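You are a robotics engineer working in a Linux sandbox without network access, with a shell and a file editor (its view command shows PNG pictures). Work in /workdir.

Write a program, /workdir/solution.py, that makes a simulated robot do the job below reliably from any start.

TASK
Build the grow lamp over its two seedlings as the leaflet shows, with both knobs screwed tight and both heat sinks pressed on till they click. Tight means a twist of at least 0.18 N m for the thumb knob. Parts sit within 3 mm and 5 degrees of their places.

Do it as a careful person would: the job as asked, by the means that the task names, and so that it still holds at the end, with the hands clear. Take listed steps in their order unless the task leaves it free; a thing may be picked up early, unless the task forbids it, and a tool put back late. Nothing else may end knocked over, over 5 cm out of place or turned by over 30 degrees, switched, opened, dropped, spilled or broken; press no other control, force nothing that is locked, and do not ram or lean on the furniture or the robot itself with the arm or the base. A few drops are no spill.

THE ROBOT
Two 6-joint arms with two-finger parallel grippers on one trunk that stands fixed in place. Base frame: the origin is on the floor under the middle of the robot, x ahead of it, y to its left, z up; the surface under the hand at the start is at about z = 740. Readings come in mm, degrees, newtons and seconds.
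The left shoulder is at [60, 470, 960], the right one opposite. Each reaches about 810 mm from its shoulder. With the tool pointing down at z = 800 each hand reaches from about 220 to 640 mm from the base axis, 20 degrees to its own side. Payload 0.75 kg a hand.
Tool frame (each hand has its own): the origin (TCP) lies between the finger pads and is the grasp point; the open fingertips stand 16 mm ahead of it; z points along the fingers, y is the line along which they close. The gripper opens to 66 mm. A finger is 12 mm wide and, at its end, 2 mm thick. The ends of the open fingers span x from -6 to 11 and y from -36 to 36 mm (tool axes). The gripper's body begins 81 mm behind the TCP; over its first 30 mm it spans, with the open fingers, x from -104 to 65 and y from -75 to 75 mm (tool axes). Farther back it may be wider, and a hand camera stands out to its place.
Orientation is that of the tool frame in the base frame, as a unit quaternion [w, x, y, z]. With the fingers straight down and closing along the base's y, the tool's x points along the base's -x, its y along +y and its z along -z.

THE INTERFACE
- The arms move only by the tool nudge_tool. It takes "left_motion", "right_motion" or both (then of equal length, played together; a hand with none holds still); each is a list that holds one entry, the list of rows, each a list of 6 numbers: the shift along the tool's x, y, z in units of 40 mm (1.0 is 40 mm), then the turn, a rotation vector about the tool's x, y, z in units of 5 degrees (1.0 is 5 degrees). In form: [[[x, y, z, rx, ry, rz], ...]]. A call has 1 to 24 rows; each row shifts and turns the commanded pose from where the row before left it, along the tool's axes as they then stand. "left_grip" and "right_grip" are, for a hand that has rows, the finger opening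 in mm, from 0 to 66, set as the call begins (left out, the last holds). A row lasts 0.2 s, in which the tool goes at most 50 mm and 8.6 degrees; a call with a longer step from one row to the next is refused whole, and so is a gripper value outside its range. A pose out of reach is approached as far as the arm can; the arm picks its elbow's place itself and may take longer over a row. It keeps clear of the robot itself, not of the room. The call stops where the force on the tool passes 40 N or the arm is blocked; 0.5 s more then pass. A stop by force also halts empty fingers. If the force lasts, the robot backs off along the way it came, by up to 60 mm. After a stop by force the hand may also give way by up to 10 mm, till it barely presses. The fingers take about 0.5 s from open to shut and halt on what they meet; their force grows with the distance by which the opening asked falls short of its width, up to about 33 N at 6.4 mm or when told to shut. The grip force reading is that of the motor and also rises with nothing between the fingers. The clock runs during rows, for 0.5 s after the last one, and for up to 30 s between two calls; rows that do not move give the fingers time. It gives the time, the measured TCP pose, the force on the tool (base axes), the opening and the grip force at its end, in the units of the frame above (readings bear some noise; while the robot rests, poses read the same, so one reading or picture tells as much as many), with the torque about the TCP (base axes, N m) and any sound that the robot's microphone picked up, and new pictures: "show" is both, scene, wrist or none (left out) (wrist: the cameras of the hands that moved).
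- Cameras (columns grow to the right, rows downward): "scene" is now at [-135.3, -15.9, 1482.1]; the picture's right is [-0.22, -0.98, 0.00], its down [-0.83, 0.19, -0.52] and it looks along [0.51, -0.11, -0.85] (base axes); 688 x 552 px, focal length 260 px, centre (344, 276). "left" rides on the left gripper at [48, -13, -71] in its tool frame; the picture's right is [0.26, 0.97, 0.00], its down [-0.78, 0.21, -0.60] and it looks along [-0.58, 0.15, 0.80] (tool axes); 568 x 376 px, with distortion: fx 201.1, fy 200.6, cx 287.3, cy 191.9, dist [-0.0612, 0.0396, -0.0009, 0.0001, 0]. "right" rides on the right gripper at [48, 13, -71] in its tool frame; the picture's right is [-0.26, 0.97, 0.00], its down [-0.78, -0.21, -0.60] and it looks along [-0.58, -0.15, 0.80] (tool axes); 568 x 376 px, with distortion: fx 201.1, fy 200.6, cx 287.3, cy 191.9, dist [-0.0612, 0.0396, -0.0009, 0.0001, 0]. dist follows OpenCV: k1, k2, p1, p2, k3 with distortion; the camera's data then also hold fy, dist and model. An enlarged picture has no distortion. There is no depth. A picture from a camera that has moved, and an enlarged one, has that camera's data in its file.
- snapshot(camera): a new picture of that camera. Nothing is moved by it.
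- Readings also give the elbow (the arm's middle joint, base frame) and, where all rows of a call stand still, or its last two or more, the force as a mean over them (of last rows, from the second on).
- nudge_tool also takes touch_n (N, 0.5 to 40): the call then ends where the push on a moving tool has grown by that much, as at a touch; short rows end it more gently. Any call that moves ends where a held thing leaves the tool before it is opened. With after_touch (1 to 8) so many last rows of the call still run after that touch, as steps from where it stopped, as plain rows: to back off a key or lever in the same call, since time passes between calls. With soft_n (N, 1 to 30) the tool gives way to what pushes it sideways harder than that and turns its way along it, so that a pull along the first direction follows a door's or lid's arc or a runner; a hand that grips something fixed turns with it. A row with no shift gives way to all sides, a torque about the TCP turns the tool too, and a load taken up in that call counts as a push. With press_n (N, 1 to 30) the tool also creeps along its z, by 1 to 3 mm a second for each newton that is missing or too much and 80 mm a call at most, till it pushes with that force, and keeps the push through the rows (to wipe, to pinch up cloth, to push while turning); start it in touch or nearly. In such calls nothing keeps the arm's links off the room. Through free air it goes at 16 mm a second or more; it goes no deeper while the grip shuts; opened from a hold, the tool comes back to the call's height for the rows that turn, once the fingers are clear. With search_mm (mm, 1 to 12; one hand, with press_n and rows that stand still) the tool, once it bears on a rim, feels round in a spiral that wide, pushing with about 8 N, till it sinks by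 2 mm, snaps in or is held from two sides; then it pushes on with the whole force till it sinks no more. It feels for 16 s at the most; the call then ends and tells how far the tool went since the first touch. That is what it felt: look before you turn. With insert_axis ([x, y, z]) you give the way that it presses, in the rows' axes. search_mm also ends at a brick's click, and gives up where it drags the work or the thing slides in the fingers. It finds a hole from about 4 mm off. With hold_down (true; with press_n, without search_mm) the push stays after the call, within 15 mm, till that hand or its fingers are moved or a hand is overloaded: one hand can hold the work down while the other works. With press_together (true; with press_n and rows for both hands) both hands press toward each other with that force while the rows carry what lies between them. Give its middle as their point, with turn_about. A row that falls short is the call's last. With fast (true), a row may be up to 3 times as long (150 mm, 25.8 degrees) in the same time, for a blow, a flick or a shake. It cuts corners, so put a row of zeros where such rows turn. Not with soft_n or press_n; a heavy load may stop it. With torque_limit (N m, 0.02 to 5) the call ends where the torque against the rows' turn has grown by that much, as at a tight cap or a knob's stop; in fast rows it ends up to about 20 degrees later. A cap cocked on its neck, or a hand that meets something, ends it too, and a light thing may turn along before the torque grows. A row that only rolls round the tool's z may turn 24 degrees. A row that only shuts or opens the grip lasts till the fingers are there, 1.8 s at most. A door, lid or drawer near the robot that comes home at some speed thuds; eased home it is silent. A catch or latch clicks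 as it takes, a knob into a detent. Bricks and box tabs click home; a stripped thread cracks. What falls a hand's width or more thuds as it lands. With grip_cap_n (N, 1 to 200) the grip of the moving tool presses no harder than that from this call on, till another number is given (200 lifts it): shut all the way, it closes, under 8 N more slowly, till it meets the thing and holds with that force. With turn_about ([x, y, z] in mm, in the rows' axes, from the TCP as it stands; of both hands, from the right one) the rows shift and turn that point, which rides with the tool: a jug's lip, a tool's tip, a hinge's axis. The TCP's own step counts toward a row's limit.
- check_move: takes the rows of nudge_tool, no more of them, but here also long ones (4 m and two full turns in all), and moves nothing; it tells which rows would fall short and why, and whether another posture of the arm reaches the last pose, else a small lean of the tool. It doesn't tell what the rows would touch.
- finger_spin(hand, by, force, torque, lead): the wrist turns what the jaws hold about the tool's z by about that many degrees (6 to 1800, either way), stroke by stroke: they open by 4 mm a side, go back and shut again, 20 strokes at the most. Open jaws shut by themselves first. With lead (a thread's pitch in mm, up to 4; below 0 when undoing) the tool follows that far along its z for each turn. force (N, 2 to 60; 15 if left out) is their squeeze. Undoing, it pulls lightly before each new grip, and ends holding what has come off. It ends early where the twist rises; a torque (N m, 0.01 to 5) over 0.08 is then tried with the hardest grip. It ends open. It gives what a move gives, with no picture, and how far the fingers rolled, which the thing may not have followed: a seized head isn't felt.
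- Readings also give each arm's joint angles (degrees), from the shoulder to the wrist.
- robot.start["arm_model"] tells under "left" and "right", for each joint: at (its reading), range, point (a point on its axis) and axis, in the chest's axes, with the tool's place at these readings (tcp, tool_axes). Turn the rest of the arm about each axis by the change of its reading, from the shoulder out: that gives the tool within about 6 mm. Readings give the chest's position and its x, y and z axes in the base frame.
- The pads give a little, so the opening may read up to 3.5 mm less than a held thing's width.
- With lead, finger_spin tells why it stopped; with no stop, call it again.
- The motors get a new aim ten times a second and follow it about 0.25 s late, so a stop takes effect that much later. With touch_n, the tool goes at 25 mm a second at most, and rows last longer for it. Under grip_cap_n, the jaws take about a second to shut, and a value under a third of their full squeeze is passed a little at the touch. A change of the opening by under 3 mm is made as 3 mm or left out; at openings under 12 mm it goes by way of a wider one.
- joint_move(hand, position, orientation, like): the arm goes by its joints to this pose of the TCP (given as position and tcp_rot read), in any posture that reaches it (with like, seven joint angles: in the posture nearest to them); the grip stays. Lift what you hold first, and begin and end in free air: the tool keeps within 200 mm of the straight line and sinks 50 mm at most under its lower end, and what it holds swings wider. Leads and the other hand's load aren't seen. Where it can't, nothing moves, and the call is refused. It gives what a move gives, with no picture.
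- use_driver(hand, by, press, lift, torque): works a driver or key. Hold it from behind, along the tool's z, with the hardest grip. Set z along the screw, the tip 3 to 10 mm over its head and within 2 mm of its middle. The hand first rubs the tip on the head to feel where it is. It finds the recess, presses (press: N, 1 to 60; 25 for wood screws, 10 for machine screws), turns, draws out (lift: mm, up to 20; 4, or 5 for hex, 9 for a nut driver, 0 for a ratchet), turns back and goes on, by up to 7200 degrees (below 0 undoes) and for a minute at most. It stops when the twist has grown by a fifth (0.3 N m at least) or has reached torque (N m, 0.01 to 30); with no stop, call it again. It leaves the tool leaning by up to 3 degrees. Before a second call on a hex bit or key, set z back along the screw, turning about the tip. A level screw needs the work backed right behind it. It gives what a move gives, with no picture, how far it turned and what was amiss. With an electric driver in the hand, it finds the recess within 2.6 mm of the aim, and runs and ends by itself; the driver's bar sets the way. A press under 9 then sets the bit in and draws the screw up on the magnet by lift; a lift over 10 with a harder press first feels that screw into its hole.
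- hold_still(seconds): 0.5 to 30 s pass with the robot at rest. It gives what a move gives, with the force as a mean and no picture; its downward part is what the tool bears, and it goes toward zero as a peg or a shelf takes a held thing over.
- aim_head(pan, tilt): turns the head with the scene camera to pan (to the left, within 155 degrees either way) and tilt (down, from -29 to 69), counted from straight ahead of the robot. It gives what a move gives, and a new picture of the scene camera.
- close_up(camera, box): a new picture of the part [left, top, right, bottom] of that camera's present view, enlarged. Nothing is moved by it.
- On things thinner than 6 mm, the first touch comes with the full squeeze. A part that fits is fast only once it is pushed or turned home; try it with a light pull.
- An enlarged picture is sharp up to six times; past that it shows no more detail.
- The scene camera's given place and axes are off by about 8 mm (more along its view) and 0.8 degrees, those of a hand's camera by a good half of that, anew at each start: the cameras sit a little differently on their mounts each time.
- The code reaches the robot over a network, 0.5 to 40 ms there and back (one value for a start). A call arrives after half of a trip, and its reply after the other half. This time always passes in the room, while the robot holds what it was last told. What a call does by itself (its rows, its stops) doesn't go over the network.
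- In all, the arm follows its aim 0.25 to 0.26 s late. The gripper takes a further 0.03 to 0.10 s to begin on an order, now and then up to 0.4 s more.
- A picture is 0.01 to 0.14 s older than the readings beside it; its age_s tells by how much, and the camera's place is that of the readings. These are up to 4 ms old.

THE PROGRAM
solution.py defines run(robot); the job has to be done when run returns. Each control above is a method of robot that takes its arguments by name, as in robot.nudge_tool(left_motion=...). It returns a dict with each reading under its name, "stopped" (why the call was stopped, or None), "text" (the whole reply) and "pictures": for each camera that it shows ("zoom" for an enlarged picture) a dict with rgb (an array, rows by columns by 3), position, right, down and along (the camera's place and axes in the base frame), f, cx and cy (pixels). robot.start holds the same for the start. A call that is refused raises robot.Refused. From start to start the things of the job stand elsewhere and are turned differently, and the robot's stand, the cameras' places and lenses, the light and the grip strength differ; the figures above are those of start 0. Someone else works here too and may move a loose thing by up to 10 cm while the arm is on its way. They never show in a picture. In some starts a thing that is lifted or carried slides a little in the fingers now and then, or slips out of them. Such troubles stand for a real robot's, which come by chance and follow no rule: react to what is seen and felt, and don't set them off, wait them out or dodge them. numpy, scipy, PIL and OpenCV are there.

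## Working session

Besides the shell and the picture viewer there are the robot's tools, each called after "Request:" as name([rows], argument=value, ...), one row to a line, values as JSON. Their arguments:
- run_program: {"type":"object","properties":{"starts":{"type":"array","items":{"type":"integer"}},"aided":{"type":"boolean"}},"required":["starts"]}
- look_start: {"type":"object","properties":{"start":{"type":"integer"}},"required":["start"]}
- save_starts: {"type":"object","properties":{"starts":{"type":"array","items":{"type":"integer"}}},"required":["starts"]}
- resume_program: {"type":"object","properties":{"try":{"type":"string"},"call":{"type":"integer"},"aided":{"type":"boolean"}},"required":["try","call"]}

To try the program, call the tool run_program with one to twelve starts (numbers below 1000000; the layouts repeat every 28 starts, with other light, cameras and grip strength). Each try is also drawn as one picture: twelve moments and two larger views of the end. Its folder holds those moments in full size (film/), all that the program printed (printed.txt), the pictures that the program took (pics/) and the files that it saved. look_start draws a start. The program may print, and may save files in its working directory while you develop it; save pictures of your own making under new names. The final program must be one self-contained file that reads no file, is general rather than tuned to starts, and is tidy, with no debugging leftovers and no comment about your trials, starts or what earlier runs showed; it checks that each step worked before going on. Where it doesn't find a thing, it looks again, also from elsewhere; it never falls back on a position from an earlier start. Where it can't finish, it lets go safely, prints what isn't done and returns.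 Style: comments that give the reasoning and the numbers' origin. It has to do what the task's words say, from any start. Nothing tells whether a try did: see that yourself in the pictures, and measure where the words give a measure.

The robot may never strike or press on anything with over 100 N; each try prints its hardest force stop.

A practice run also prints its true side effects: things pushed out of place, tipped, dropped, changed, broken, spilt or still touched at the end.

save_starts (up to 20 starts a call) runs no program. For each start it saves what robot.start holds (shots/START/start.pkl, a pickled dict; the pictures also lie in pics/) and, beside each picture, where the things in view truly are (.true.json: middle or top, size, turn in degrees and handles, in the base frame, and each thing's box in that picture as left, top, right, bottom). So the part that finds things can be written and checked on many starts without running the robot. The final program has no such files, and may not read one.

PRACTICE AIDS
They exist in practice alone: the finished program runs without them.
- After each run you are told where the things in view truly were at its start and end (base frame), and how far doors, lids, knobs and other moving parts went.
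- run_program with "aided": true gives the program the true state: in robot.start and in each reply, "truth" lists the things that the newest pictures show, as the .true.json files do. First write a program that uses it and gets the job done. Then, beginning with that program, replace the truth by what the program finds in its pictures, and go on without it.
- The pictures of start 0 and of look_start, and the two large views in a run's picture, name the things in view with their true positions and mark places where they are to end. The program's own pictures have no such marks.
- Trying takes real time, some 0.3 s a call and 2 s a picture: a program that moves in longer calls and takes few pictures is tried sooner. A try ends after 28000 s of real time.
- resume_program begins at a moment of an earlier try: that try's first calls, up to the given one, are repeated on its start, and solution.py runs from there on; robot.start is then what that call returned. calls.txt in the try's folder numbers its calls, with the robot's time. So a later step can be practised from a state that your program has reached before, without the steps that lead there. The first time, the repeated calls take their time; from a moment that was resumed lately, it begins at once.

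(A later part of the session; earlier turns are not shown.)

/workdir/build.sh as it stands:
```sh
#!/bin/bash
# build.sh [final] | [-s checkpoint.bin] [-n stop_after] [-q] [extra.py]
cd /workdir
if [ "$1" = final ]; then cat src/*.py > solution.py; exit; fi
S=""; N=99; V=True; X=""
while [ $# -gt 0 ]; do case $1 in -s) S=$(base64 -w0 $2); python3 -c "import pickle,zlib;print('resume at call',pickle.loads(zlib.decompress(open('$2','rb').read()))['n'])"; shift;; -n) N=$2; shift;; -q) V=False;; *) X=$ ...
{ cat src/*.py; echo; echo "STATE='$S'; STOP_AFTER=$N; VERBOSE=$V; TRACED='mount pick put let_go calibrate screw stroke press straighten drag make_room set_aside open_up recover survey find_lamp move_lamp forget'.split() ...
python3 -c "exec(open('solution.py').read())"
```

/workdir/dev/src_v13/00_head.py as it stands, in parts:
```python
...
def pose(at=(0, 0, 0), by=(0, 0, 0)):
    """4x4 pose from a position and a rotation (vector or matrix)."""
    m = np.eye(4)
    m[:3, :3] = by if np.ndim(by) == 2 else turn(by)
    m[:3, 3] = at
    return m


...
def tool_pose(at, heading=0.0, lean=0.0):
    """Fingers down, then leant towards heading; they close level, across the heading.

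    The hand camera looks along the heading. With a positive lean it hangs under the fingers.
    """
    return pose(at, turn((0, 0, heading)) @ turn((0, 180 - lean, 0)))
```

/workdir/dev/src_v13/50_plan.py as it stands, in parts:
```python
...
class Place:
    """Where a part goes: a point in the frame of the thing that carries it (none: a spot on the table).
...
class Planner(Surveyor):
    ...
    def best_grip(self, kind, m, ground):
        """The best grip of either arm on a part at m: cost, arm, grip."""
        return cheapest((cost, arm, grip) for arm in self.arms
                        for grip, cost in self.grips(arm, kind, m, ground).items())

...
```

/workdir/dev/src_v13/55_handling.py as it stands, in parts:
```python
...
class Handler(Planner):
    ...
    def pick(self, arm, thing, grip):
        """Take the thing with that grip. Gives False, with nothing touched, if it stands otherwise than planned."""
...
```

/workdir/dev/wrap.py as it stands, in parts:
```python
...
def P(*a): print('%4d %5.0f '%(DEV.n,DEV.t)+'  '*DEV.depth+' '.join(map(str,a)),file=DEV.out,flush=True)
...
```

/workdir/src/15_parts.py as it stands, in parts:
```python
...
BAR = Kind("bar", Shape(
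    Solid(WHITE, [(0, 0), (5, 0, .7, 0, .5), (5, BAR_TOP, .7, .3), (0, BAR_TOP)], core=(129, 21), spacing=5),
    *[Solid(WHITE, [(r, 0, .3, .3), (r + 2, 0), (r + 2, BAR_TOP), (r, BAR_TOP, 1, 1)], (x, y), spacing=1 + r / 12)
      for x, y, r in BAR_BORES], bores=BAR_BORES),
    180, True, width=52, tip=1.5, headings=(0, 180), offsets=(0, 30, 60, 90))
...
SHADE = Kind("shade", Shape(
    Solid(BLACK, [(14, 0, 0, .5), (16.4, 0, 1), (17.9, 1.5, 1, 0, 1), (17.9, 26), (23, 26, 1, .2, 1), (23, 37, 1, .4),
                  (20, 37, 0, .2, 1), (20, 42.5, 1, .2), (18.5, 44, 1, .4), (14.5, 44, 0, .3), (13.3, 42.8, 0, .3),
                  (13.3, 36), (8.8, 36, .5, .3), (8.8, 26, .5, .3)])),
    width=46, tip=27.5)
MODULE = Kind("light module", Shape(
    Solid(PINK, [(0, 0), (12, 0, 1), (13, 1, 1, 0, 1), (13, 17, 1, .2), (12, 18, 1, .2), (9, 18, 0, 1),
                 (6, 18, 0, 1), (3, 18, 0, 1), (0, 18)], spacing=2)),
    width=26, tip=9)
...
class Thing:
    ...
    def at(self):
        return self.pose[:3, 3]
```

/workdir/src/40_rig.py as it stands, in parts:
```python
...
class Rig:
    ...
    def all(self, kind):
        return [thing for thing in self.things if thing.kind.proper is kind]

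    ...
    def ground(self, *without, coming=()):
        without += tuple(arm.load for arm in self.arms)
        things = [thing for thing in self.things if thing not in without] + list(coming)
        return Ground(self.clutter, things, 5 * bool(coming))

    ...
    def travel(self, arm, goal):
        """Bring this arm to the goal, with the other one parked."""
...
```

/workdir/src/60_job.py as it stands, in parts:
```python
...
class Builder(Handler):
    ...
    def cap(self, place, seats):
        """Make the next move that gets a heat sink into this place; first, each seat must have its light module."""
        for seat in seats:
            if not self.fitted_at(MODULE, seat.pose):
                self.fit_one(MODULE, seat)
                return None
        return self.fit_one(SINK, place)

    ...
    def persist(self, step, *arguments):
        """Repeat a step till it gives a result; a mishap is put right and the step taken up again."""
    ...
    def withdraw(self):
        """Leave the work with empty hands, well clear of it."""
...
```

Request:
run_program(starts=[88,96,40,70,25,13])

```text
start 88: the program ran to its end; ended at 93 s after 49 calls; force stops 0; side effects: none; picture: runs/041_start88/film.png
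truly, at the start (base frame, mm): lamp base middle [444.0, 117.0, 759.0], turned -86.0 degrees; pot saucer middle [309.0, 113.0, 757.0], turned -86.0 degrees; lamp bar middle [555.0, 110.0, 747.0], turned -90.0 degrees; square post middle [459.0, 339.0, 832.0], turned -89.0 degrees; seedling pot middle [368.0, 354.0, 780.0], turned 41.0 degrees; lamp shade middle [317.0, -192.0, 762.0], turned -129.0 degrees; light module middle [620.0, 253.0, 749.0], turned -169.0 degrees; square post middle [525.0, 340.0, 832.0], turned -89.0 degrees; seedling pot middle [611.0, 348.0, 780.0], turned -48.0 degrees; lamp shade middle [640.0, -170.0, 762.0], turned 163.0 degrees; light module middle [365.0, -127.0, 749.0], turned -109.0 degrees; thumb knob middle [418.0, -243.0, 753.0], turned -99.0 degrees; heat sink middle [426.0, -88.0, 755.0], turned -167.0 degrees; thumb knob middle [606.0, -75.0, 753.0], turned 128.0 degrees; heat sink middle [335.0, -39.0, 755.0], turned -43.0 degrees; post holder middle [492.0, 340.0, 754.0], turned -89.0 degrees
truly, at the end (base frame, mm): lamp base middle [444.0, 117.0, 759.0], turned -86.0 degrees; pot saucer middle [309.0, 113.0, 757.0], turned -86.0 degrees; lamp bar middle [555.0, 110.0, 747.0], turned -90.0 degrees; square post middle [459.0, 339.0, 832.0], turned -89.0 degrees; seedling pot middle [368.0, 354.0, 780.0], turned 41.0 degrees; lamp shade middle [317.0, -192.0, 762.0], turned -129.0 degrees; light module middle [620.0, 253.0, 749.0], turned -169.0 degrees; square post middle [525.0, 340.0, 832.0], turned -89.0 degrees; seedling pot middle [611.0, 348.0, 780.0], turned -48.0 degrees; lamp shade middle [640.0, -170.0, 762.0], turned 163.0 degrees; light module middle [365.0, -127.0, 749.0], turned -109.0 degrees; thumb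 knob middle [418.0, -243.0, 753.0], turned -99.0 degrees; heat sink middle [426.0, -88.0, 755.0], turned -167.0 degrees; thumb knob middle [606.0, -75.0, 753.0], turned 128.0 degrees; heat sink middle [335.0, -39.0, 755.0], turned -43.0 degrees; float ring middle [315.0, -405.0, 747.0], turned 90.0 degrees
doubts [] fitted 1

start 96: the program ran to its end; ended at 102 s after 47 calls; force stops 0; side effects: none; picture: runs/041_start96/film.png
truly, at the start (base frame, mm): lamp base middle [496.0, 66.0, 759.0], turned -88.0 degrees; pot saucer middle [381.0, 105.0, 757.0], turned -86.0 degrees; lamp bar middle [619.0, 64.0, 747.0], turned -87.0 degrees; square post middle [537.0, 269.0, 832.0], turned -98.0 degrees; seedling pot middle [514.0, 341.0, 780.0], turned 9.0 degrees; lamp shade middle [623.0, -240.0, 762.0], turned -129.0 degrees; light module middle [447.0, 297.0, 749.0], turned 40.0 degrees; square post middle [602.0, 260.0, 832.0], turned -98.0 degrees; seedling pot middle [356.0, 301.0, 780.0], turned 54.0 degrees; lamp shade middle [701.0, -216.0, 762.0], turned 175.0 degrees; light module middle [493.0, -218.0, 749.0], turned -88.0 degrees; thumb knob middle [652.0, -154.0, 753.0], turned -177.0 degrees; heat sink middle [408.0, -286.0, 755.0], turned 50.0 degrees; thumb knob middle [371.0, -79.0, 753.0], turned 56.0 degrees; heat sink middle [566.0, -140.0, 755.0], turned -64.0 degrees; filter cartridge middle [375.0, -352.0, 756.0], turned 90.0 degrees
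truly, at the end (base frame, mm): lamp base middle [496.0, 66.0, 759.0], turned -88.0 degrees; pot saucer middle [381.0, 105.0, 757.0], turned -86.0 degrees; lamp bar middle [619.0, 64.0, 747.0], turned -87.0 degrees; square post middle [537.0, 269.0, 832.0], turned -98.0 degrees; seedling pot middle [514.0, 341.0, 780.0], turned 9.0 degrees; lamp shade middle [623.0, -240.0, 762.0], turned -129.0 degrees; light module middle [447.0, 297.0, 749.0], turned 40.0 degrees; square post middle [602.0, 260.0, 832.0], turned -98.0 degrees; seedling pot middle [356.0, 301.0, 780.0], turned 54.0 degrees; lamp shade middle [701.0, -216.0, 762.0], turned 175.0 degrees; light module middle [493.0, -218.0, 749.0], turned -88.0 degrees; thumb knob middle [652.0, -154.0, 753.0], turned -177.0 degrees; heat sink middle [408.0, -286.0, 755.0], turned 50.0 degrees; thumb knob middle [371.0, -79.0, 753.0], turned 56.0 degrees; heat sink middle [566.0, -140.0, 755.0], turned -64.0 degrees; float ring middle [365.0, -455.0, 747.0], turned 90.0 degrees
truly, parts that move: brown carton right bottom flap turns from 90 (shut) to 0 (open) degrees: -0 at the start, -0 to -0 on the way, -0 at the end
doubts [] fitted 1

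start 40: the program ran to its end; ended at 94 s after 47 calls; force stops 0; side effects: none; picture: runs/041_start40/film.png
truly, at the start (base frame, mm): lamp base middle [496.0, 66.0, 759.0], turned -88.0 degrees; pot saucer middle [381.0, 105.0, 757.0], turned -86.0 degrees; lamp bar middle [619.0, 64.0, 747.0], turned -87.0 degrees; square post middle [537.0, 269.0, 832.0], turned -98.0 degrees; seedling pot middle [514.0, 341.0, 780.0], turned 9.0 degrees; lamp shade middle [623.0, -240.0, 762.0], turned -129.0 degrees; light module middle [446.0, 297.0, 749.0], turned 40.0 degrees; square post middle [602.0, 260.0, 832.0], turned -98.0 degrees; seedling pot middle [356.0, 301.0, 780.0], turned 54.0 degrees; lamp shade middle [701.0, -216.0, 762.0], turned 175.0 degrees; light module middle [493.0, -218.0, 749.0], turned -88.0 degrees; thumb knob middle [653.0, -154.0, 753.0], turned -177.0 degrees; heat sink middle [408.0, -286.0, 755.0], turned 50.0 degrees; thumb knob middle [371.0, -79.0, 753.0], turned 56.0 degrees; heat sink middle [566.0, -140.0, 755.0], turned -64.0 degrees; tank lid middle [515.0, -678.0, 754.0], turned 90.0 degrees
truly, at the end (base frame, mm): lamp base middle [496.0, 66.0, 759.0], turned -88.0 degrees; pot saucer middle [381.0, 105.0, 757.0], turned -86.0 degrees; lamp bar middle [619.0, 64.0, 747.0], turned -87.0 degrees; square post middle [537.0, 269.0, 832.0], turned -98.0 degrees; seedling pot middle [514.0, 341.0, 780.0], turned 9.0 degrees; lamp shade middle [623.0, -240.0, 762.0], turned -129.0 degrees; light module middle [446.0, 297.0, 749.0], turned 40.0 degrees; square post middle [602.0, 260.0, 832.0], turned -98.0 degrees; seedling pot middle [356.0, 301.0, 780.0], turned 54.0 degrees; lamp shade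 middle [701.0, -216.0, 762.0], turned 175.0 degrees; light module middle [493.0, -218.0, 749.0], turned -88.0 degrees; thumb knob middle [653.0, -154.0, 753.0], turned -177.0 degrees; heat sink middle [408.0, -286.0, 755.0], turned 50.0 degrees; thumb knob middle [371.0, -79.0, 753.0], turned 56.0 degrees; heat sink middle [566.0, -140.0, 755.0], turned -64.0 degrees; float ring middle [365.0, -455.0, 747.0], turned 90.0 degrees
truly, parts that move: brown carton right bottom flap turns from 90 (shut) to 0 (open) degrees: -0 at the start, -0 to -0 on the way, -0 at the end
doubts [] fitted 1

start 70: the program ran to its end; ended at 99 s after 49 calls; force stops 0; side effects: none; picture: runs/041_start70/film.png
truly, at the start (base frame, mm): lamp base middle [500.0, 124.0, 759.0], turned -89.0 degrees; pot saucer middle [372.0, 109.0, 757.0], turned -82.0 degrees; lamp bar middle [620.0, 98.0, 747.0], turned -102.0 degrees; square post middle [528.0, 312.0, 832.0], turned -91.0 degrees; seedling pot middle [611.0, 384.0, 780.0], turned -88.0 degrees; lamp shade middle [622.0, -97.0, 762.0], turned -119.0 degrees; light module middle [327.0, 351.0, 749.0], turned -74.0 degrees; square post middle [594.0, 311.0, 832.0], turned -91.0 degrees; seedling pot middle [347.0, 280.0, 780.0], turned -49.0 degrees; lamp shade middle [489.0, -210.0, 762.0], turned 117.0 degrees; light module middle [367.0, -28.0, 749.0], turned 96.0 degrees; thumb knob middle [552.0, -91.0, 753.0], turned -176.0 degrees; heat sink middle [429.0, -60.0, 755.0], turned -9.0 degrees; thumb knob middle [623.0, -163.0, 753.0], turned -114.0 degrees; heat sink middle [351.0, -158.0, 755.0], turned -65.0 degrees; post holder middle [561.0, 311.0, 754.0], turned -91.0 degrees
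truly, at the end (base frame, mm): lamp base middle [500.0, 124.0, 759.0], turned -89.0 degrees; pot saucer middle [372.0, 109.0, 757.0], turned -82.0 degrees; lamp bar middle [620.0, 98.0, 747.0], turned -102.0 degrees; square post middle [528.0, 312.0, 832.0], turned -91.0 degrees; seedling pot middle [611.0, 384.0, 780.0], turned -88.0 degrees; lamp shade middle [622.0, -97.0, 762.0], turned -119.0 degrees; light module middle [327.0, 351.0, 749.0], turned -74.0 degrees; square post middle [594.0, 311.0, 832.0], turned -91.0 degrees; seedling pot middle [347.0, 280.0, 780.0], turned -49.0 degrees; lamp shade middle [489.0, -210.0, 762.0], turned 117.0 degrees; light module middle [367.0, -28.0, 749.0], turned 96.0 degrees; thumb knob middle [552.0, -91.0, 753.0], turned -176.0 degrees; heat sink middle [429.0, -60.0, 755.0], turned -9.0 degrees; thumb knob middle [623.0, -163.0, 753.0], turned -114.0 degrees; heat sink middle [351.0, -158.0, 755.0], turned -65.0 degrees; float ring middle [365.0, -405.0, 747.0], turned 90.0 degrees
doubts [] fitted 1

start 25: the program ran to its end; ended at 96 s after 49 calls; force stops 0; side effects: none; picture: runs/041_start25/film.png
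truly, at the start (base frame, mm): lamp base middle [438.0, -152.0, 759.0], turned -90.0 degrees; pot saucer middle [325.0, -90.0, 757.0], turned -90.0 degrees; lamp bar middle [545.0, -69.0, 747.0], turned -92.0 degrees; square post middle [502.0, 118.0, 832.0], turned -95.0 degrees; seedling pot middle [502.0, 191.0, 780.0], turned 73.0 degrees; lamp shade middle [583.0, -305.0, 762.0], turned 86.0 degrees; light module middle [264.0, 66.0, 749.0], turned -175.0 degrees; square post middle [568.0, 112.0, 832.0], turned -95.0 degrees; seedling pot middle [343.0, 73.0, 780.0], turned -48.0 degrees; lamp shade middle [623.0, -420.0, 762.0], turned -122.0 degrees; light module middle [409.0, -324.0, 749.0], turned 37.0 degrees; thumb knob middle [468.0, -337.0, 753.0], turned -30.0 degrees; heat sink middle [503.0, -412.0, 755.0], turned 98.0 degrees; thumb knob middle [322.0, -397.0, 753.0], turned 49.0 degrees; heat sink middle [294.0, -262.0, 755.0], turned 176.0 degrees; post holder middle [535.0, 115.0, 754.0], turned -95.0 degrees
truly, at the end (base frame, mm): lamp base middle [438.0, -152.0, 759.0], turned -90.0 degrees; pot saucer middle [325.0, -90.0, 757.0], turned -90.0 degrees; lamp bar middle [545.0, -69.0, 747.0], turned -92.0 degrees; square post middle [502.0, 118.0, 832.0], turned -95.0 degrees; seedling pot middle [502.0, 191.0, 780.0], turned 73.0 degrees; lamp shade middle [583.0, -305.0, 762.0], turned 86.0 degrees; light module middle [264.0, 66.0, 749.0], turned -175.0 degrees; square post middle [568.0, 112.0, 832.0], turned -95.0 degrees; seedling pot middle [343.0, 73.0, 780.0], turned -48.0 degrees; lamp shade middle [623.0, -420.0, 762.0], turned -122.0 degrees; light module middle [409.0, -324.0, 749.0], turned 37.0 degrees; thumb knob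 middle [468.0, -337.0, 753.0], turned -30.0 degrees; heat sink middle [503.0, -412.0, 755.0], turned 98.0 degrees; thumb knob middle [322.0, -397.0, 753.0], turned 49.0 degrees; heat sink middle [294.0, -262.0, 755.0], turned 176.0 degrees; filter cartridge middle [325.0, -502.0, 756.0], turned 90.0 degrees
truly, parts that move: brown carton back bottom flap turns from 90 (shut) to 0 (open) degrees: 0 at the start, 0 to 0 on the way, 0 at the end
doubts [] fitted 1

start 13: the program ran to its end; ended at 94 s after 47 calls; force stops 0; side effects: none; picture: runs/041_start13/film.png
truly, at the start (base frame, mm): lamp base middle [435.0, -77.0, 759.0], turned -89.0 degrees; pot saucer middle [303.0, -101.0, 757.0], turned 81.0 degrees; lamp bar middle [570.0, -87.0, 747.0], turned -83.0 degrees; square post middle [501.0, 150.0, 832.0], turned -88.0 degrees; seedling pot middle [332.0, 141.0, 780.0], turned -36.0 degrees; lamp shade middle [453.0, -419.0, 762.0], turned 63.0 degrees; light module middle [258.0, 49.0, 749.0], turned 30.0 degrees; square post middle [567.0, 152.0, 832.0], turned -88.0 degrees; seedling pot middle [426.0, 141.0, 780.0], turned 86.0 degrees; lamp shade middle [492.0, -287.0, 762.0], turned 6.0 degrees; light module middle [315.0, -251.0, 749.0], turned 2.0 degrees; thumb knob middle [582.0, -397.0, 753.0], turned -47.0 degrees; heat sink middle [327.0, -365.0, 755.0], turned -1.0 degrees; thumb knob middle [391.0, -294.0, 753.0], turned -4.0 degrees; heat sink middle [327.0, 49.0, 755.0], turned -83.0 degrees; humidifier tank middle [485.0, -532.0, 790.0], turned 90.0 degrees
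truly, at the end (base frame, mm): lamp base middle [435.0, -77.0, 759.0], turned -89.0 degrees; pot saucer middle [303.0, -101.0, 757.0], turned 81.0 degrees; lamp bar middle [570.0, -87.0, 747.0], turned -83.0 degrees; square post middle [501.0, 150.0, 832.0], turned -88.0 degrees; seedling pot middle [332.0, 141.0, 780.0], turned -36.0 degrees; lamp shade middle [453.0, -419.0, 762.0], turned 63.0 degrees; light module middle [258.0, 49.0, 749.0], turned 30.0 degrees; square post middle [567.0, 152.0, 832.0], turned -88.0 degrees; seedling pot middle [426.0, 141.0, 780.0], turned 86.0 degrees; lamp shade middle [492.0, -287.0, 762.0], turned 6.0 degrees; light module middle [315.0, -251.0, 749.0], turned 2.0 degrees; thumb knob middle [582.0, -397.0, 753.0], turned -47.0 degrees; heat sink middle [327.0, -365.0, 755.0], turned -1.0 degrees; thumb knob middle [391.0, -294.0, 753.0], turned -4.0 degrees; heat sink middle [327.0, 49.0, 755.0], turned -83.0 degrees; filter cartridge middle [325.0, -502.0, 756.0], turned 90.0 degrees
truly, parts that move: brown carton back bottom flap turns from 90 (shut) to 0 (open) degrees: 0 at the start, 0 to 0 on the way, 0 at the end
doubts [] fitted 1
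```

```bash
cd /workdir; for s in 88 96 40 70 25 13; do echo "== $s"; grep -h "fit#" runs/041_start$s/out.txt | grep " base " | awk '{n[$1]=n[$1]" "$5} END{for(k in n) print k, n[k]}' | sort -n | tr '\n' ';' | cut -c1-700; echo; grep -h -E "^ +[0-9]+ +[0-9]+ (base|right|left|cpu) " runs/041_start$s/out.txt | cut -c1-160; done; for r in 031_start40 036_start70 034_start25 034_start13; do grep -h -E "^ +[0-9]+ +[0-9]+ (base|right|left) " runs/$r/out.txt | cut -c1-160; done
```

```text
== 88
13  0.75;15  0.24 0.92;17  0.86;19  0.85;21  0.83;23  0.82;25  0.73 0.73 0.73 0.83 0.92 0.86 0.85 0.83 0.82 0.73 0.73 0.83 0.92 0.87 0.85 0.81 0.82 0.73 0.73;28  0.94;31  0.94;33  0.96;35  0.92;37  0.82;39  0.79;41  0.85 0.94 0.94 0.96 0.92 0.82 0.80 0.85 0.94 0.94 0.96 0.92 0.82 0.79 0.85;

  49    93 base [448.81 117.98 740.     0.     0.    94.37]
  49    93 right [ 0.56  0.09 -0.08 -1.44 -1.33  0.76] [ 3.34  4.01 -6.77 -0.19 -0.4   0.02]
  49    93 left [ 1.61  0.32 -0.21 -3.95 -2.07 -0.46] [-1.56  0.1  -0.39 -0.31 -0.1   0.01]
  49    93 cpu 31
== 96
12  0.76;14  0.85;16  0.70 0.70 0.71;18  0.70 0.63 0.59;20  0.62 0.53 0.41;22  0.75;24  0.69 0.69 0.69 0.76 0.85 0.70 0.70 0.66 0.70 0.61 0.54 0.75 0.69 0.69 0.76 0.85 0.70 0.70 0.66 0.70 0.61 0.53 0.75 0.69 0.69;27  0.81;29  0.82;31  0.87;33  0.93;35  0.85;37  0.78;39  0.71 0.71 0.71 0.81 0.84 0.86 0.93 0.85 0.78 0.71 0.71 0.81 0.84 0.86 0.93 0.85 0.78 0.71 0.71;

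  47   102 base [502.83  60.69 740.     0.     0.    91.6 ]
  47   102 right [-0.65 -0.2  -0.07 -0.05  0.21 -0.02] [-0.86  4.37 -7.59 -0.06 -0.15 -0.  ]
  47   102 left [-0.1   0.19 -0.31  1.59 -2.66 -0.78] [ 4.75 -2.31 -1.22 -0.11 -0.03  0.02]
  47   102 cpu 41
== 40
11  0.83;13  0.85;15  0.78;17  0.88;19  0.62 0.61 0.61;21  0.75;23  0.71 0.71 0.71 0.83 0.84 0.78 0.88 0.63 0.62 0.75 0.71 0.71 0.83 0.85 0.78 0.88 0.62 0.54 0.75 0.71 0.71;26  0.87;28  0.92;30  0.88;32  0.92;35  0.91;37  0.82;39  0.85 0.87 0.92 0.88 0.92 0.91 0.80 0.85 0.87 0.92 0.88 0.92 0.91 0.80 0.85;

  47    94 base [503.72  60.25 740.     0.     0.    91.45]
  47    94 right [-0.71  0.13 -0.4  -0.04  0.3   0.39] [-1.21 -3.16  2.91 -0.1  -0.39  0.01]
  47    94 left [-0.19  0.24 -0.35  1.7  -2.69 -1.51] [ 1.03  1.92 -5.06 -0.11 -0.1   0.04]
  47    94 cpu 31
== 70
13  0.71 0.71;15  0.73 0.73 0.68;17  0.65 0.66 0.65;19  0.79;21  0.72 0.72 0.72;23  0.65 0.65 0.66;25  0.76 0.70 0.71 0.74 0.73 0.65 0.65 0.76 0.72 0.72 0.68 0.65 0.76 0.71 0.71 0.74 0.73 0.65 0.65 0.76 0.72 0.72 0.68 0.65 0.76;28  0.87;31  0.29 0.89;33  0.84;35  0.88;37  0.74 0.74 0.74;39  0.74 0.74 0.74;41  0.73 0.73 0.73 0.88 0.89 0.84 0.88 0.69 0.74 0.74 0.74 0.73 0.73 0.88 0.89 0.84 0.88 0.69 0.74 0.74 0.74 0.73 0.73;

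  49    98 base [499.26 121.54 740.     0.     0.    91.12]
  49    98 right [ 0.36  0.14  0.06 -1.05 -0.44  5.12] [-1.9  -0.84  1.7  -0.32  0.36  0.1 ]
  49    98 left [-2.26  0.26 -0.89  6.67  1.56  2.67] [-8.43  2.44  7.68 -0.23 -0.02 -0.07]
  49    98 cpu 37
== 25
11  0.96;14  0.80;16  0.81;18  0.94;20  0.82;22  0.76;24  0.78 0.96 0.80 0.81 0.94 0.81 0.75 0.79 0.96 0.80 0.81 0.94 0.81 0.76 0.79;28  0.59 0.59;30  0.66 0.77;32  0.85;34  0.71 0.70 0.70;36  0.78;38  0.76;40  0.65 0.65 0.65 0.60 0.55 0.77 0.85 0.71 0.71 0.78 0.76 0.65 0.65 0.60 0.55 0.77 0.85 0.71 0.70 0.78 0.76 0.65 0.65;

  49    96 base [ 437.9  -153.17  740.      0.      0.     89.11]
  49    96 right [ 0.04  0.08 -0.17 -0.51  0.48  2.67] [ 3.61 -2.18  3.13  0.19  0.43  0.07]
  49    96 left [ 1.07  0.48 -0.09 -2.04 -1.12  3.42] [ 1.51 -2.45  2.57 -0.09  0.53 -0.08]
  49    96 cpu 33
== 13
11  0.96;14  0.86;16  0.82;18  0.88;20  0.93;22  0.84;24  0.84 0.96 0.86 0.82 0.88 0.93 0.85 0.84 0.96 0.86 0.82 0.88 0.93 0.84 0.84;27  0.67 0.82;29  0.90;31  0.70 0.71 0.71;33  0.80;35  0.70 0.55 0.55;37  0.80;39  0.66 0.66 0.66 0.84 0.90 0.74 0.71 0.80 0.70 0.71 0.80 0.65 0.65 0.84 0.90 0.74 0.74 0.80 0.70 0.71 0.80 0.65 0.66;

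  47    94 base [441.2  -69.21 740.     0.     0.    91.88]
  47    94 right [ 2.19  0.45 -0.58 -3.43 -3.27  1.08] [ 1.38  1.86 -2.34 -0.12  0.12  0.03]
  47    94 left [-0.34  0.12  0.19 -2.39  0.35 -0.91] [-1.73 -2.9  -2.72 -0.14  0.04  0.03]
  47    94 cpu 32
  47    92 base [503.44  60.14 740.     0.     0.    91.4 ]
  47    92 right [-0.73  0.06 -0.3   0.01  0.29  0.41] [-1.26 -3.14  3.09 -0.08 -0.37  0.01]
  47    92 left [-0.16  0.25 -0.35  1.67 -2.68 -1.52] [ 1.    1.93 -5.16 -0.1  -0.09  0.04]
  49    93 base [499.57 121.57 740.     0.     0.    91.11]
  49    93 right [ 0.32  0.18  0.04 -1.01 -0.47  5.04] [-2.01 -0.63  1.58 -0.3   0.35  0.1 ]
  49    93 left [-2.29  0.34 -1.02  6.67  1.65  2.6 ] [-8.18  2.37  7.76 -0.25 -0.05 -0.07]
  49    91 base [ 438.3  -153.2   740.      0.      0.     89.28]
  49    91 right [ 0.02  0.12 -0.22 -0.54  0.48  2.53] [ 3.76 -2.52  3.01  0.15  0.39  0.07]
  49    91 left [ 1.01  0.35  0.16 -2.03 -1.3   3.47] [ 1.97 -2.63  2.73 -0.07  0.38 -0.08]
  48    89 base [440.52 -68.91 740.     0.     0.    91.78]
  48    89 right [ 2.27  0.45 -0.51 -3.44 -3.31  1.24] [ 1.13  2.31 -3.   -0.01  0.16  0.04]
  48    89 left [-0.27  0.04  0.31 -2.43  0.34 -0.9 ] [-1.8  -2.8  -2.68 -0.14  0.06  0.03]
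```

```bash
cd /workdir; echo "SINK.slide=0.0" > dev/e_noslide.py; ./build.sh -q -s runs/040_start95/cp_10.bin dev/e_noslide.py
```

```text
resume at call 718
```

Request:
resume_program(try="040_start95", call=718)

```text
start 95: the program ran to its end; ended at 1425 s after 139 calls; force stops 0; side effects: none; picture: runs/042_start95/film.png
truly, at the start (base frame, mm): lamp base middle [444.0, -23.0, 759.0], turned -86.0 degrees; pot saucer middle [308.0, 9.0, 757.0], turned -84.0 degrees; lamp bar middle [555.0, 10.0, 747.0], turned -90.0 degrees; square post middle [528.0, 207.0, 832.0], turned -100.0 degrees; seedling pot middle [497.0, 300.0, 780.0], turned -82.0 degrees; lamp shade middle [508.0, -208.0, 762.0], turned 117.0 degrees; light module middle [416.0, 172.0, 749.0], turned -29.0 degrees; square post middle [593.0, 196.0, 832.0], turned -100.0 degrees; seedling pot middle [326.0, 212.0, 780.0], turned -158.0 degrees; lamp shade middle [467.0, -329.0, 762.0], turned 97.0 degrees; light module middle [285.0, 145.0, 749.0], turned 60.0 degrees; thumb knob middle [613.0, 1.0, 753.0], turned -105.0 degrees; heat sink middle [305.0, -140.0, 755.0], turned -102.0 degrees; thumb knob middle [598.0, -297.0, 753.0], turned -125.0 degrees; heat sink middle [349.0, -218.0, 755.0], turned 135.0 degrees; filter cartridge middle [325.0, -402.0, 756.0], turned 90.0 degrees
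truly, at the end (base frame, mm): lamp base middle [444.0, -23.0, 759.0], turned -86.0 degrees; pot saucer middle [445.0, -22.0, 771.0], turned -86.0 degrees; lamp bar middle [444.0, -23.0, 901.0], turned -86.0 degrees; square post middle [437.0, 95.0, 836.0], turned -178.0 degrees; seedling pot middle [449.0, -74.0, 798.0], turned -151.0 degrees; lamp shade middle [448.0, -74.0, 904.0], turned 126.0 degrees; light module middle [448.0, -74.0, 928.0], turned -179.0 degrees; square post middle [452.0, -140.0, 836.0], turned -178.0 degrees; seedling pot middle [443.0, 30.0, 798.0], turned -152.0 degrees; lamp shade middle [441.0, 30.0, 904.0], turned -168.0 degrees; light module middle [440.0, 30.0, 928.0], turned 105.0 degrees; thumb knob middle [437.0, 95.0, 921.0], turned -82.0 degrees; heat sink middle [441.0, 30.0, 935.0], turned -87.0 degrees; thumb knob middle [452.0, -140.0, 921.0], turned -113.0 degrees; heat sink middle [448.0, -74.0, 935.0], turned 92.0 degrees; float keeper middle [315.0, -455.0, 747.0], turned 90.0 degrees
truly, parts that move: brown carton right bottom flap turns from 90 (shut) to 0 (open) degrees: -0 at the start, -0 to -0 on the way, -0 at the end
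doubts [] fitted 15
```

```bash
cd /workdir; grep -v -E 'fit#|stock#.*gone \(\) new \(\)' runs/042_start95/out.txt | cut -c1-170 | head -70; grep "heat sink 0" runs/042_start95/out.txt | head -4 | cut -c1-150
```

```text
 718     0 open_up
 718     0 screw knob[435  96 909] place[432  96 910]
 728  1227   stroke L knob[433  95 909] [433.2  95.4 936. ] 240 20
 730  1231       piece 12 of 2217 twist 0.17 T 0.29 err [ 0.6  1.8 -2.3] 27.7
 738  1240   stroke L knob[433  95 909] [433.1  95.5 936.1] 240 24
 740  1244       piece 12 of 2229 twist 0.17 T 0.30 err [ 0.8  1.5 -0.8] 27.7
 744  1248   let_go L knob
 747  1251 screw knob[ 451 -139  909] place[ 451 -139  911]
 754  1265   stroke R knob[ 451 -139  908] [ 450.7 -138.6  935.3] 240 20
 756  1270       piece 12 of 2205 twist 0.25 T 0.30 err [-0.1 -1.  -2.9] 27.7
 761  1274   stroke R knob[ 451 -139  908] [ 451.  -138.6  935.4] 240 24
 763  1278       piece 12 of 2217 twist 0.18 T 0.39 err [-1.6  1.   1.6] 27.7
 767  1282   let_go R knob
 770  1285 plan heat sink[ 304 -139  740] place[438  30 920] -> (4.38,L,(210,20,0),place[438  30 920],(210,20,0))
 770  1285 plan heat sink[ 349 -217  740] place[438  30 920] -> (4.56,R,(150,20,0),place[438  30 920],(330,20,0))
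 770  1285 pick L heat sink[ 304 -139  740] (210,20,0)
 784  1313 put L place[438  30 920] (210,20,0)
 794  1326   tap L place[437  30 920] [438.3  29.7 944. ] -> 0.91
 794  1326 let_go L heat sink
 798  1329 sits L heat sink[439  29 920] place[437  30 920] -> True
 798  1329   miss [-0.6 -2.1  0.7] tilt 0.4 yaw 0.7 true None
 798  1329 press heat sink[439  29 920]
 804  1338     push 10 tool [435.49  34.01 968.61] yaw 124.8 gap 0.0 25.9 F [11.3, -14.6, 14.4] T [0.21, 0.21, -0.02]
 805  1339     push 14 tool [435.67  33.82 967.5 ] yaw 124.8 gap 0.0 25.9 F [-7.6, 8.4, 11.6] T [-0.21, -0.09, -0.02]
 806  1340   !! nudge_tool None ['heard: snap']
 806  1340     push 18 tool [435.79  32.53 967.3 ] yaw 124.7 gap 0.0 25.9 F [-4.5, 3.8, 17.5] T [0.07, 0.03, 0.04]
 808  1342 plan heat sink[ 349 -217  740] place[446 -74 919] -> (0.43,R,(135,0,0),place[446 -74 919],(315,0,0))
 808  1342 pick R heat sink[ 349 -217  740] (135,0,0)
 818  1364 put R place[446 -74 919] (315,0,0)
 829  1380   tap R place[447 -73 919] [446.8 -72.6 937.4] -> 7.06
 837  1388   tap R place[447 -73 919] [446.1 -71.9 937.4] -> 0.85
 837  1388 let_go R heat sink
 841  1392 sits R heat sink[447 -72 920] place[447 -73 919] -> True
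 841  1392   miss [0.4 0.1 0.7] tilt 0.5 yaw -0.4 true None
 841  1392 press heat sink[447 -72 920]
 845  1398     push 10 tool [446.12 -73.77 967.12] yaw -131.8 gap 0.0 25.8 F [9.4, 9.4, 21.0] T [-0.24, 0.27, 0.0]
 846  1399   !! nudge_tool None ['heard: snap']
 846  1399     push 14 tool [445.83 -73.47 966.73] yaw -131.9 gap 0.0 25.5 F [9.1, 10.6, 24.4] T [-0.24, 0.19, 0.02]
 848  1401 straighten heat sink[439  29 920] bar[443 -21 895]
 852  1410 straighten heat sink[447 -72 920] bar[442 -21 894]
 857  1425 doubts []
 857  1425 cpu 16
 774  1297   fit#10 heat sink 0.90 [ 303.42 -139.12  738.76] yaw 78.9 tilt 0.2 d [-0.1  0.8 -1.2 -0.1 -0.1 -0. ]
 786  1317   fit#11 heat sink 0.97 [452.27   9.1  953.85] yaw 90.1 tilt 2.8 d [ 0.4  1.4  0.3  0.   3.4 -3.8]
 798  1329   fit#13 heat sink 0.85 [438.84  29.2  920.32] yaw 94.7 tilt 0.4 d [ 0.3 -0.9 -2.4 -0.2 -0.4  0.6]
 811  1352   fit#14 heat sink 0.90 [ 347.54 -215.61  738.73] yaw -43.7 tilt 0.2 d [-2.4 -0.  -1.3 -0.2  0.1  0.3]
```

```bash
cd /workdir; cat > dev/e_mod.py <<'E'
def experiment(g):
    try:
        shades=g.all(SHADE); bar=g.all(BAR)[0]
        mod=max(g.all(MODULE),key=lambda t:t.at[1]); old=mod.pose.copy()
        cost,arm,grip=g.best_grip(MODULE,mod.pose,g.ground(mod))
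        while not g.pick(arm,mod,grip): pass
        g.travel(arm,tool_pose((420,230,900)))
        arm.load=None; mod.pose=old; first=[1]
        def step(*a):
            if first: first.pop(); arm.grip(46,rows=6)
            return g.cap(*a)
        seats=[Place(s,(0,0,37),7) for s in shades]
        for s in shades:
            sink=g.persist(step,Place(s,(0,0,37),7,over=11,guide=bar),seats)
            if not g.snapped: g.persist(g.press,sink)
    finally: g.withdraw(); P('doubts',g.doubts); print('doubts',g.doubts,'fitted',sum(t.fitted for t in g.things))
E
./build.sh -q -s runs/040_start95/cp_10.bin dev/e_mod.py
```

```text
resume at call 718
```

Request:
resume_program(try="040_start95", call=718)

```text
start 95: the program ran to its end; ended at 1450 s after 156 calls; force stops 0; side effects: none; picture: runs/043_start95/film.png
truly, at the start (base frame, mm): lamp base middle [444.0, -23.0, 759.0], turned -86.0 degrees; pot saucer middle [308.0, 9.0, 757.0], turned -84.0 degrees; lamp bar middle [555.0, 10.0, 747.0], turned -90.0 degrees; square post middle [528.0, 207.0, 832.0], turned -100.0 degrees; seedling pot middle [497.0, 300.0, 780.0], turned -82.0 degrees; lamp shade middle [508.0, -208.0, 762.0], turned 117.0 degrees; light module middle [416.0, 172.0, 749.0], turned -29.0 degrees; square post middle [593.0, 196.0, 832.0], turned -100.0 degrees; seedling pot middle [326.0, 212.0, 780.0], turned -158.0 degrees; lamp shade middle [467.0, -329.0, 762.0], turned 97.0 degrees; light module middle [285.0, 145.0, 749.0], turned 60.0 degrees; thumb knob middle [613.0, 1.0, 753.0], turned -105.0 degrees; heat sink middle [305.0, -140.0, 755.0], turned -102.0 degrees; thumb knob middle [598.0, -297.0, 753.0], turned -125.0 degrees; heat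 sink middle [349.0, -218.0, 755.0], turned 135.0 degrees; filter cartridge middle [325.0, -402.0, 756.0], turned 90.0 degrees
truly, at the end (base frame, mm): lamp base middle [444.0, -23.0, 759.0], turned -86.0 degrees; pot saucer middle [445.0, -22.0, 771.0], turned -86.0 degrees; lamp bar middle [444.0, -23.0, 901.0], turned -86.0 degrees; square post middle [437.0, 95.0, 836.0], turned -178.0 degrees; seedling pot middle [449.0, -74.0, 798.0], turned -151.0 degrees; lamp shade middle [449.0, -74.0, 904.0], turned 126.0 degrees; light module middle [449.0, -74.0, 928.0], turned -179.0 degrees; square post middle [452.0, -140.0, 836.0], turned -178.0 degrees; seedling pot middle [443.0, 30.0, 798.0], turned -152.0 degrees; lamp shade middle [441.0, 30.0, 904.0], turned -166.0 degrees; thumb knob middle [437.0, 95.0, 921.0], turned -81.0 degrees; heat sink middle [441.0, 30.0, 935.0], turned -87.0 degrees; thumb knob middle [452.0, -140.0, 921.0], turned -109.0 degrees; heat sink middle [449.0, -74.0, 935.0], turned 94.0 degrees; float ring middle [315.0, -505.0, 747.0], turned 90.0 degrees; float keeper middle [315.0, -455.0, 747.0], turned 90.0 degrees
truly, parts that move: brown carton back bottom flap turns from 90 (shut) to 0 (open) degrees: 0 at the start, 0 to 0 on the way, 0 at the end
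Mishap: something has fallen
doubts [] fitted 15
```

```bash
cd /workdir; grep -v -E 'fit#|stock#.*gone \(\) new \(\)' runs/043_start95/out.txt | cut -c1-170 | head -50
```

```text
 718     0 pick L light module[437  32 920] (255,10,0)
 729  1230 !! nudge_tool None ['heard: thud']
 729  1230 recover
 732  1234   survey [421.6  229.69 901.49]
 740  1239     forget light module[437  32 920]
 740  1239     stock#1 gone () new (light module/180[377 229 740]) missing ()
 740  1239 plan_righting light module/180[377 229 740] -> (12.73,L,(30,-40,0),light module/90,[ 8.8  0.  13. ],spot[340 140 740])
 740  1239 pick L light module/180[377 229 740] (30,-40,0)
 747  1256 put L spot[340 140 740] (-0.37,nan,0)
 755  1269 let_go L light module/90
 758  1272 plan_righting light module/90[342 138 740] -> (18.20,L,(180,50,0),light module,[13.   0.   9.2],spot[280 240 740])
 758  1272 pick L light module/90[342 138 740] (180,50,0)
 770  1297 put L spot[280 240 740] (-179.85,nan,0)
 778  1310 let_go L light module
 781  1313 plan light module[281 239 740] place[438  30 920] -> (2.76,L,(75,10,0),place[438  30 920],(210,10,0))
 781  1313 pick L light module[281 239 740] (75,10,0)
 789  1327 put L place[438  30 920] (210,10,0)
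 802  1345   tap L place[438  30 919] [436.9  33.1 944.6] -> 0.70
 802  1345 let_go L light module
 806  1349 sits L light module[438  30 921] place[438  30 919] -> True
 806  1349   miss [-0.2 -0.7  1.3] tilt 1.0 yaw 0.1 true None
 806  1349 plan heat sink[ 304 -139  740] place[438  30 919] -> (4.38,L,(210,20,0),place[438  30 919],(210,20,0))
 806  1349 plan heat sink[ 349 -217  740] place[438  30 919] -> (4.55,R,(150,20,0),place[438  30 919],(330,20,0))
 806  1349 pick L heat sink[ 304 -139  740] (210,20,0)
 817  1367 put L place[438  30 919] (210,20,0)
 830  1384   tap L place[438  30 920] [439.1  30.5 943.9] -> 0.92
 830  1384 let_go L heat sink
 834  1388 sits L heat sink[438  30 920] place[438  30 920] -> True
 834  1388   miss [ 0.2 -0.5  0.6] tilt 0.4 yaw 0.3 true None
 834  1388 press heat sink[438  30 920]
 838  1394     push 10 tool [435.87  33.73 968.44] yaw 124.5 gap 0.0 24.6 F [-5.4, 3.6, 8.9] T [-0.17, -0.17, 0.04]
 839  1395     push 14 tool [436.79  32.34 967.66] yaw 124.5 gap 0.0 24.9 F [-6.4, 6.1, 12.0] T [0.1, 0.14, 0.01]
 840  1396   !! nudge_tool None ['heard: snap']
 840  1396     push 18 tool [436.39  31.36 967.35] yaw 124.4 gap 0.0 25.2 F [-0.3, -1.8, 19.1] T [0.18, 0.29, 0.01]
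 842  1398 plan heat sink[ 349 -217  740] place[446 -74 919] -> (0.43,R,(135,0,0),place[446 -74 919],(315,0,0))
 842  1398 pick R heat sink[ 349 -217  740] (135,0,0)
 850  1416 put R place[446 -74 919] (315,0,0)
 863  1434   tap R place[448 -72 919] [448.8 -71.3 938. ] -> 1.11
 863  1434 let_go R heat sink
 867  1437 sits R heat sink[449 -72 920] place[448 -72 919] -> True
 867  1437   miss [-0.1 -0.4  0.8] tilt 0.6 yaw -0.4 true None
 867  1437 press heat sink[449 -72 920]
 871  1443   !! nudge_tool None ['heard: snap']
 871  1443     push 10 tool [448.73 -74.06 966.72] yaw -131.1 gap 0.0 23.3 F [9.7, 10.8, 21.4] T [-0.23, 0.21, -0.01]
 874  1450 doubts []
 874  1450 cpu 17
```

```bash
cd /workdir; rm -rf dev/src_v14; cp -r src dev/src_v14; awk 'length>120{print FILENAME": "FNR}' src/*.py; ./build.sh -q
```

```text
(no output)
```

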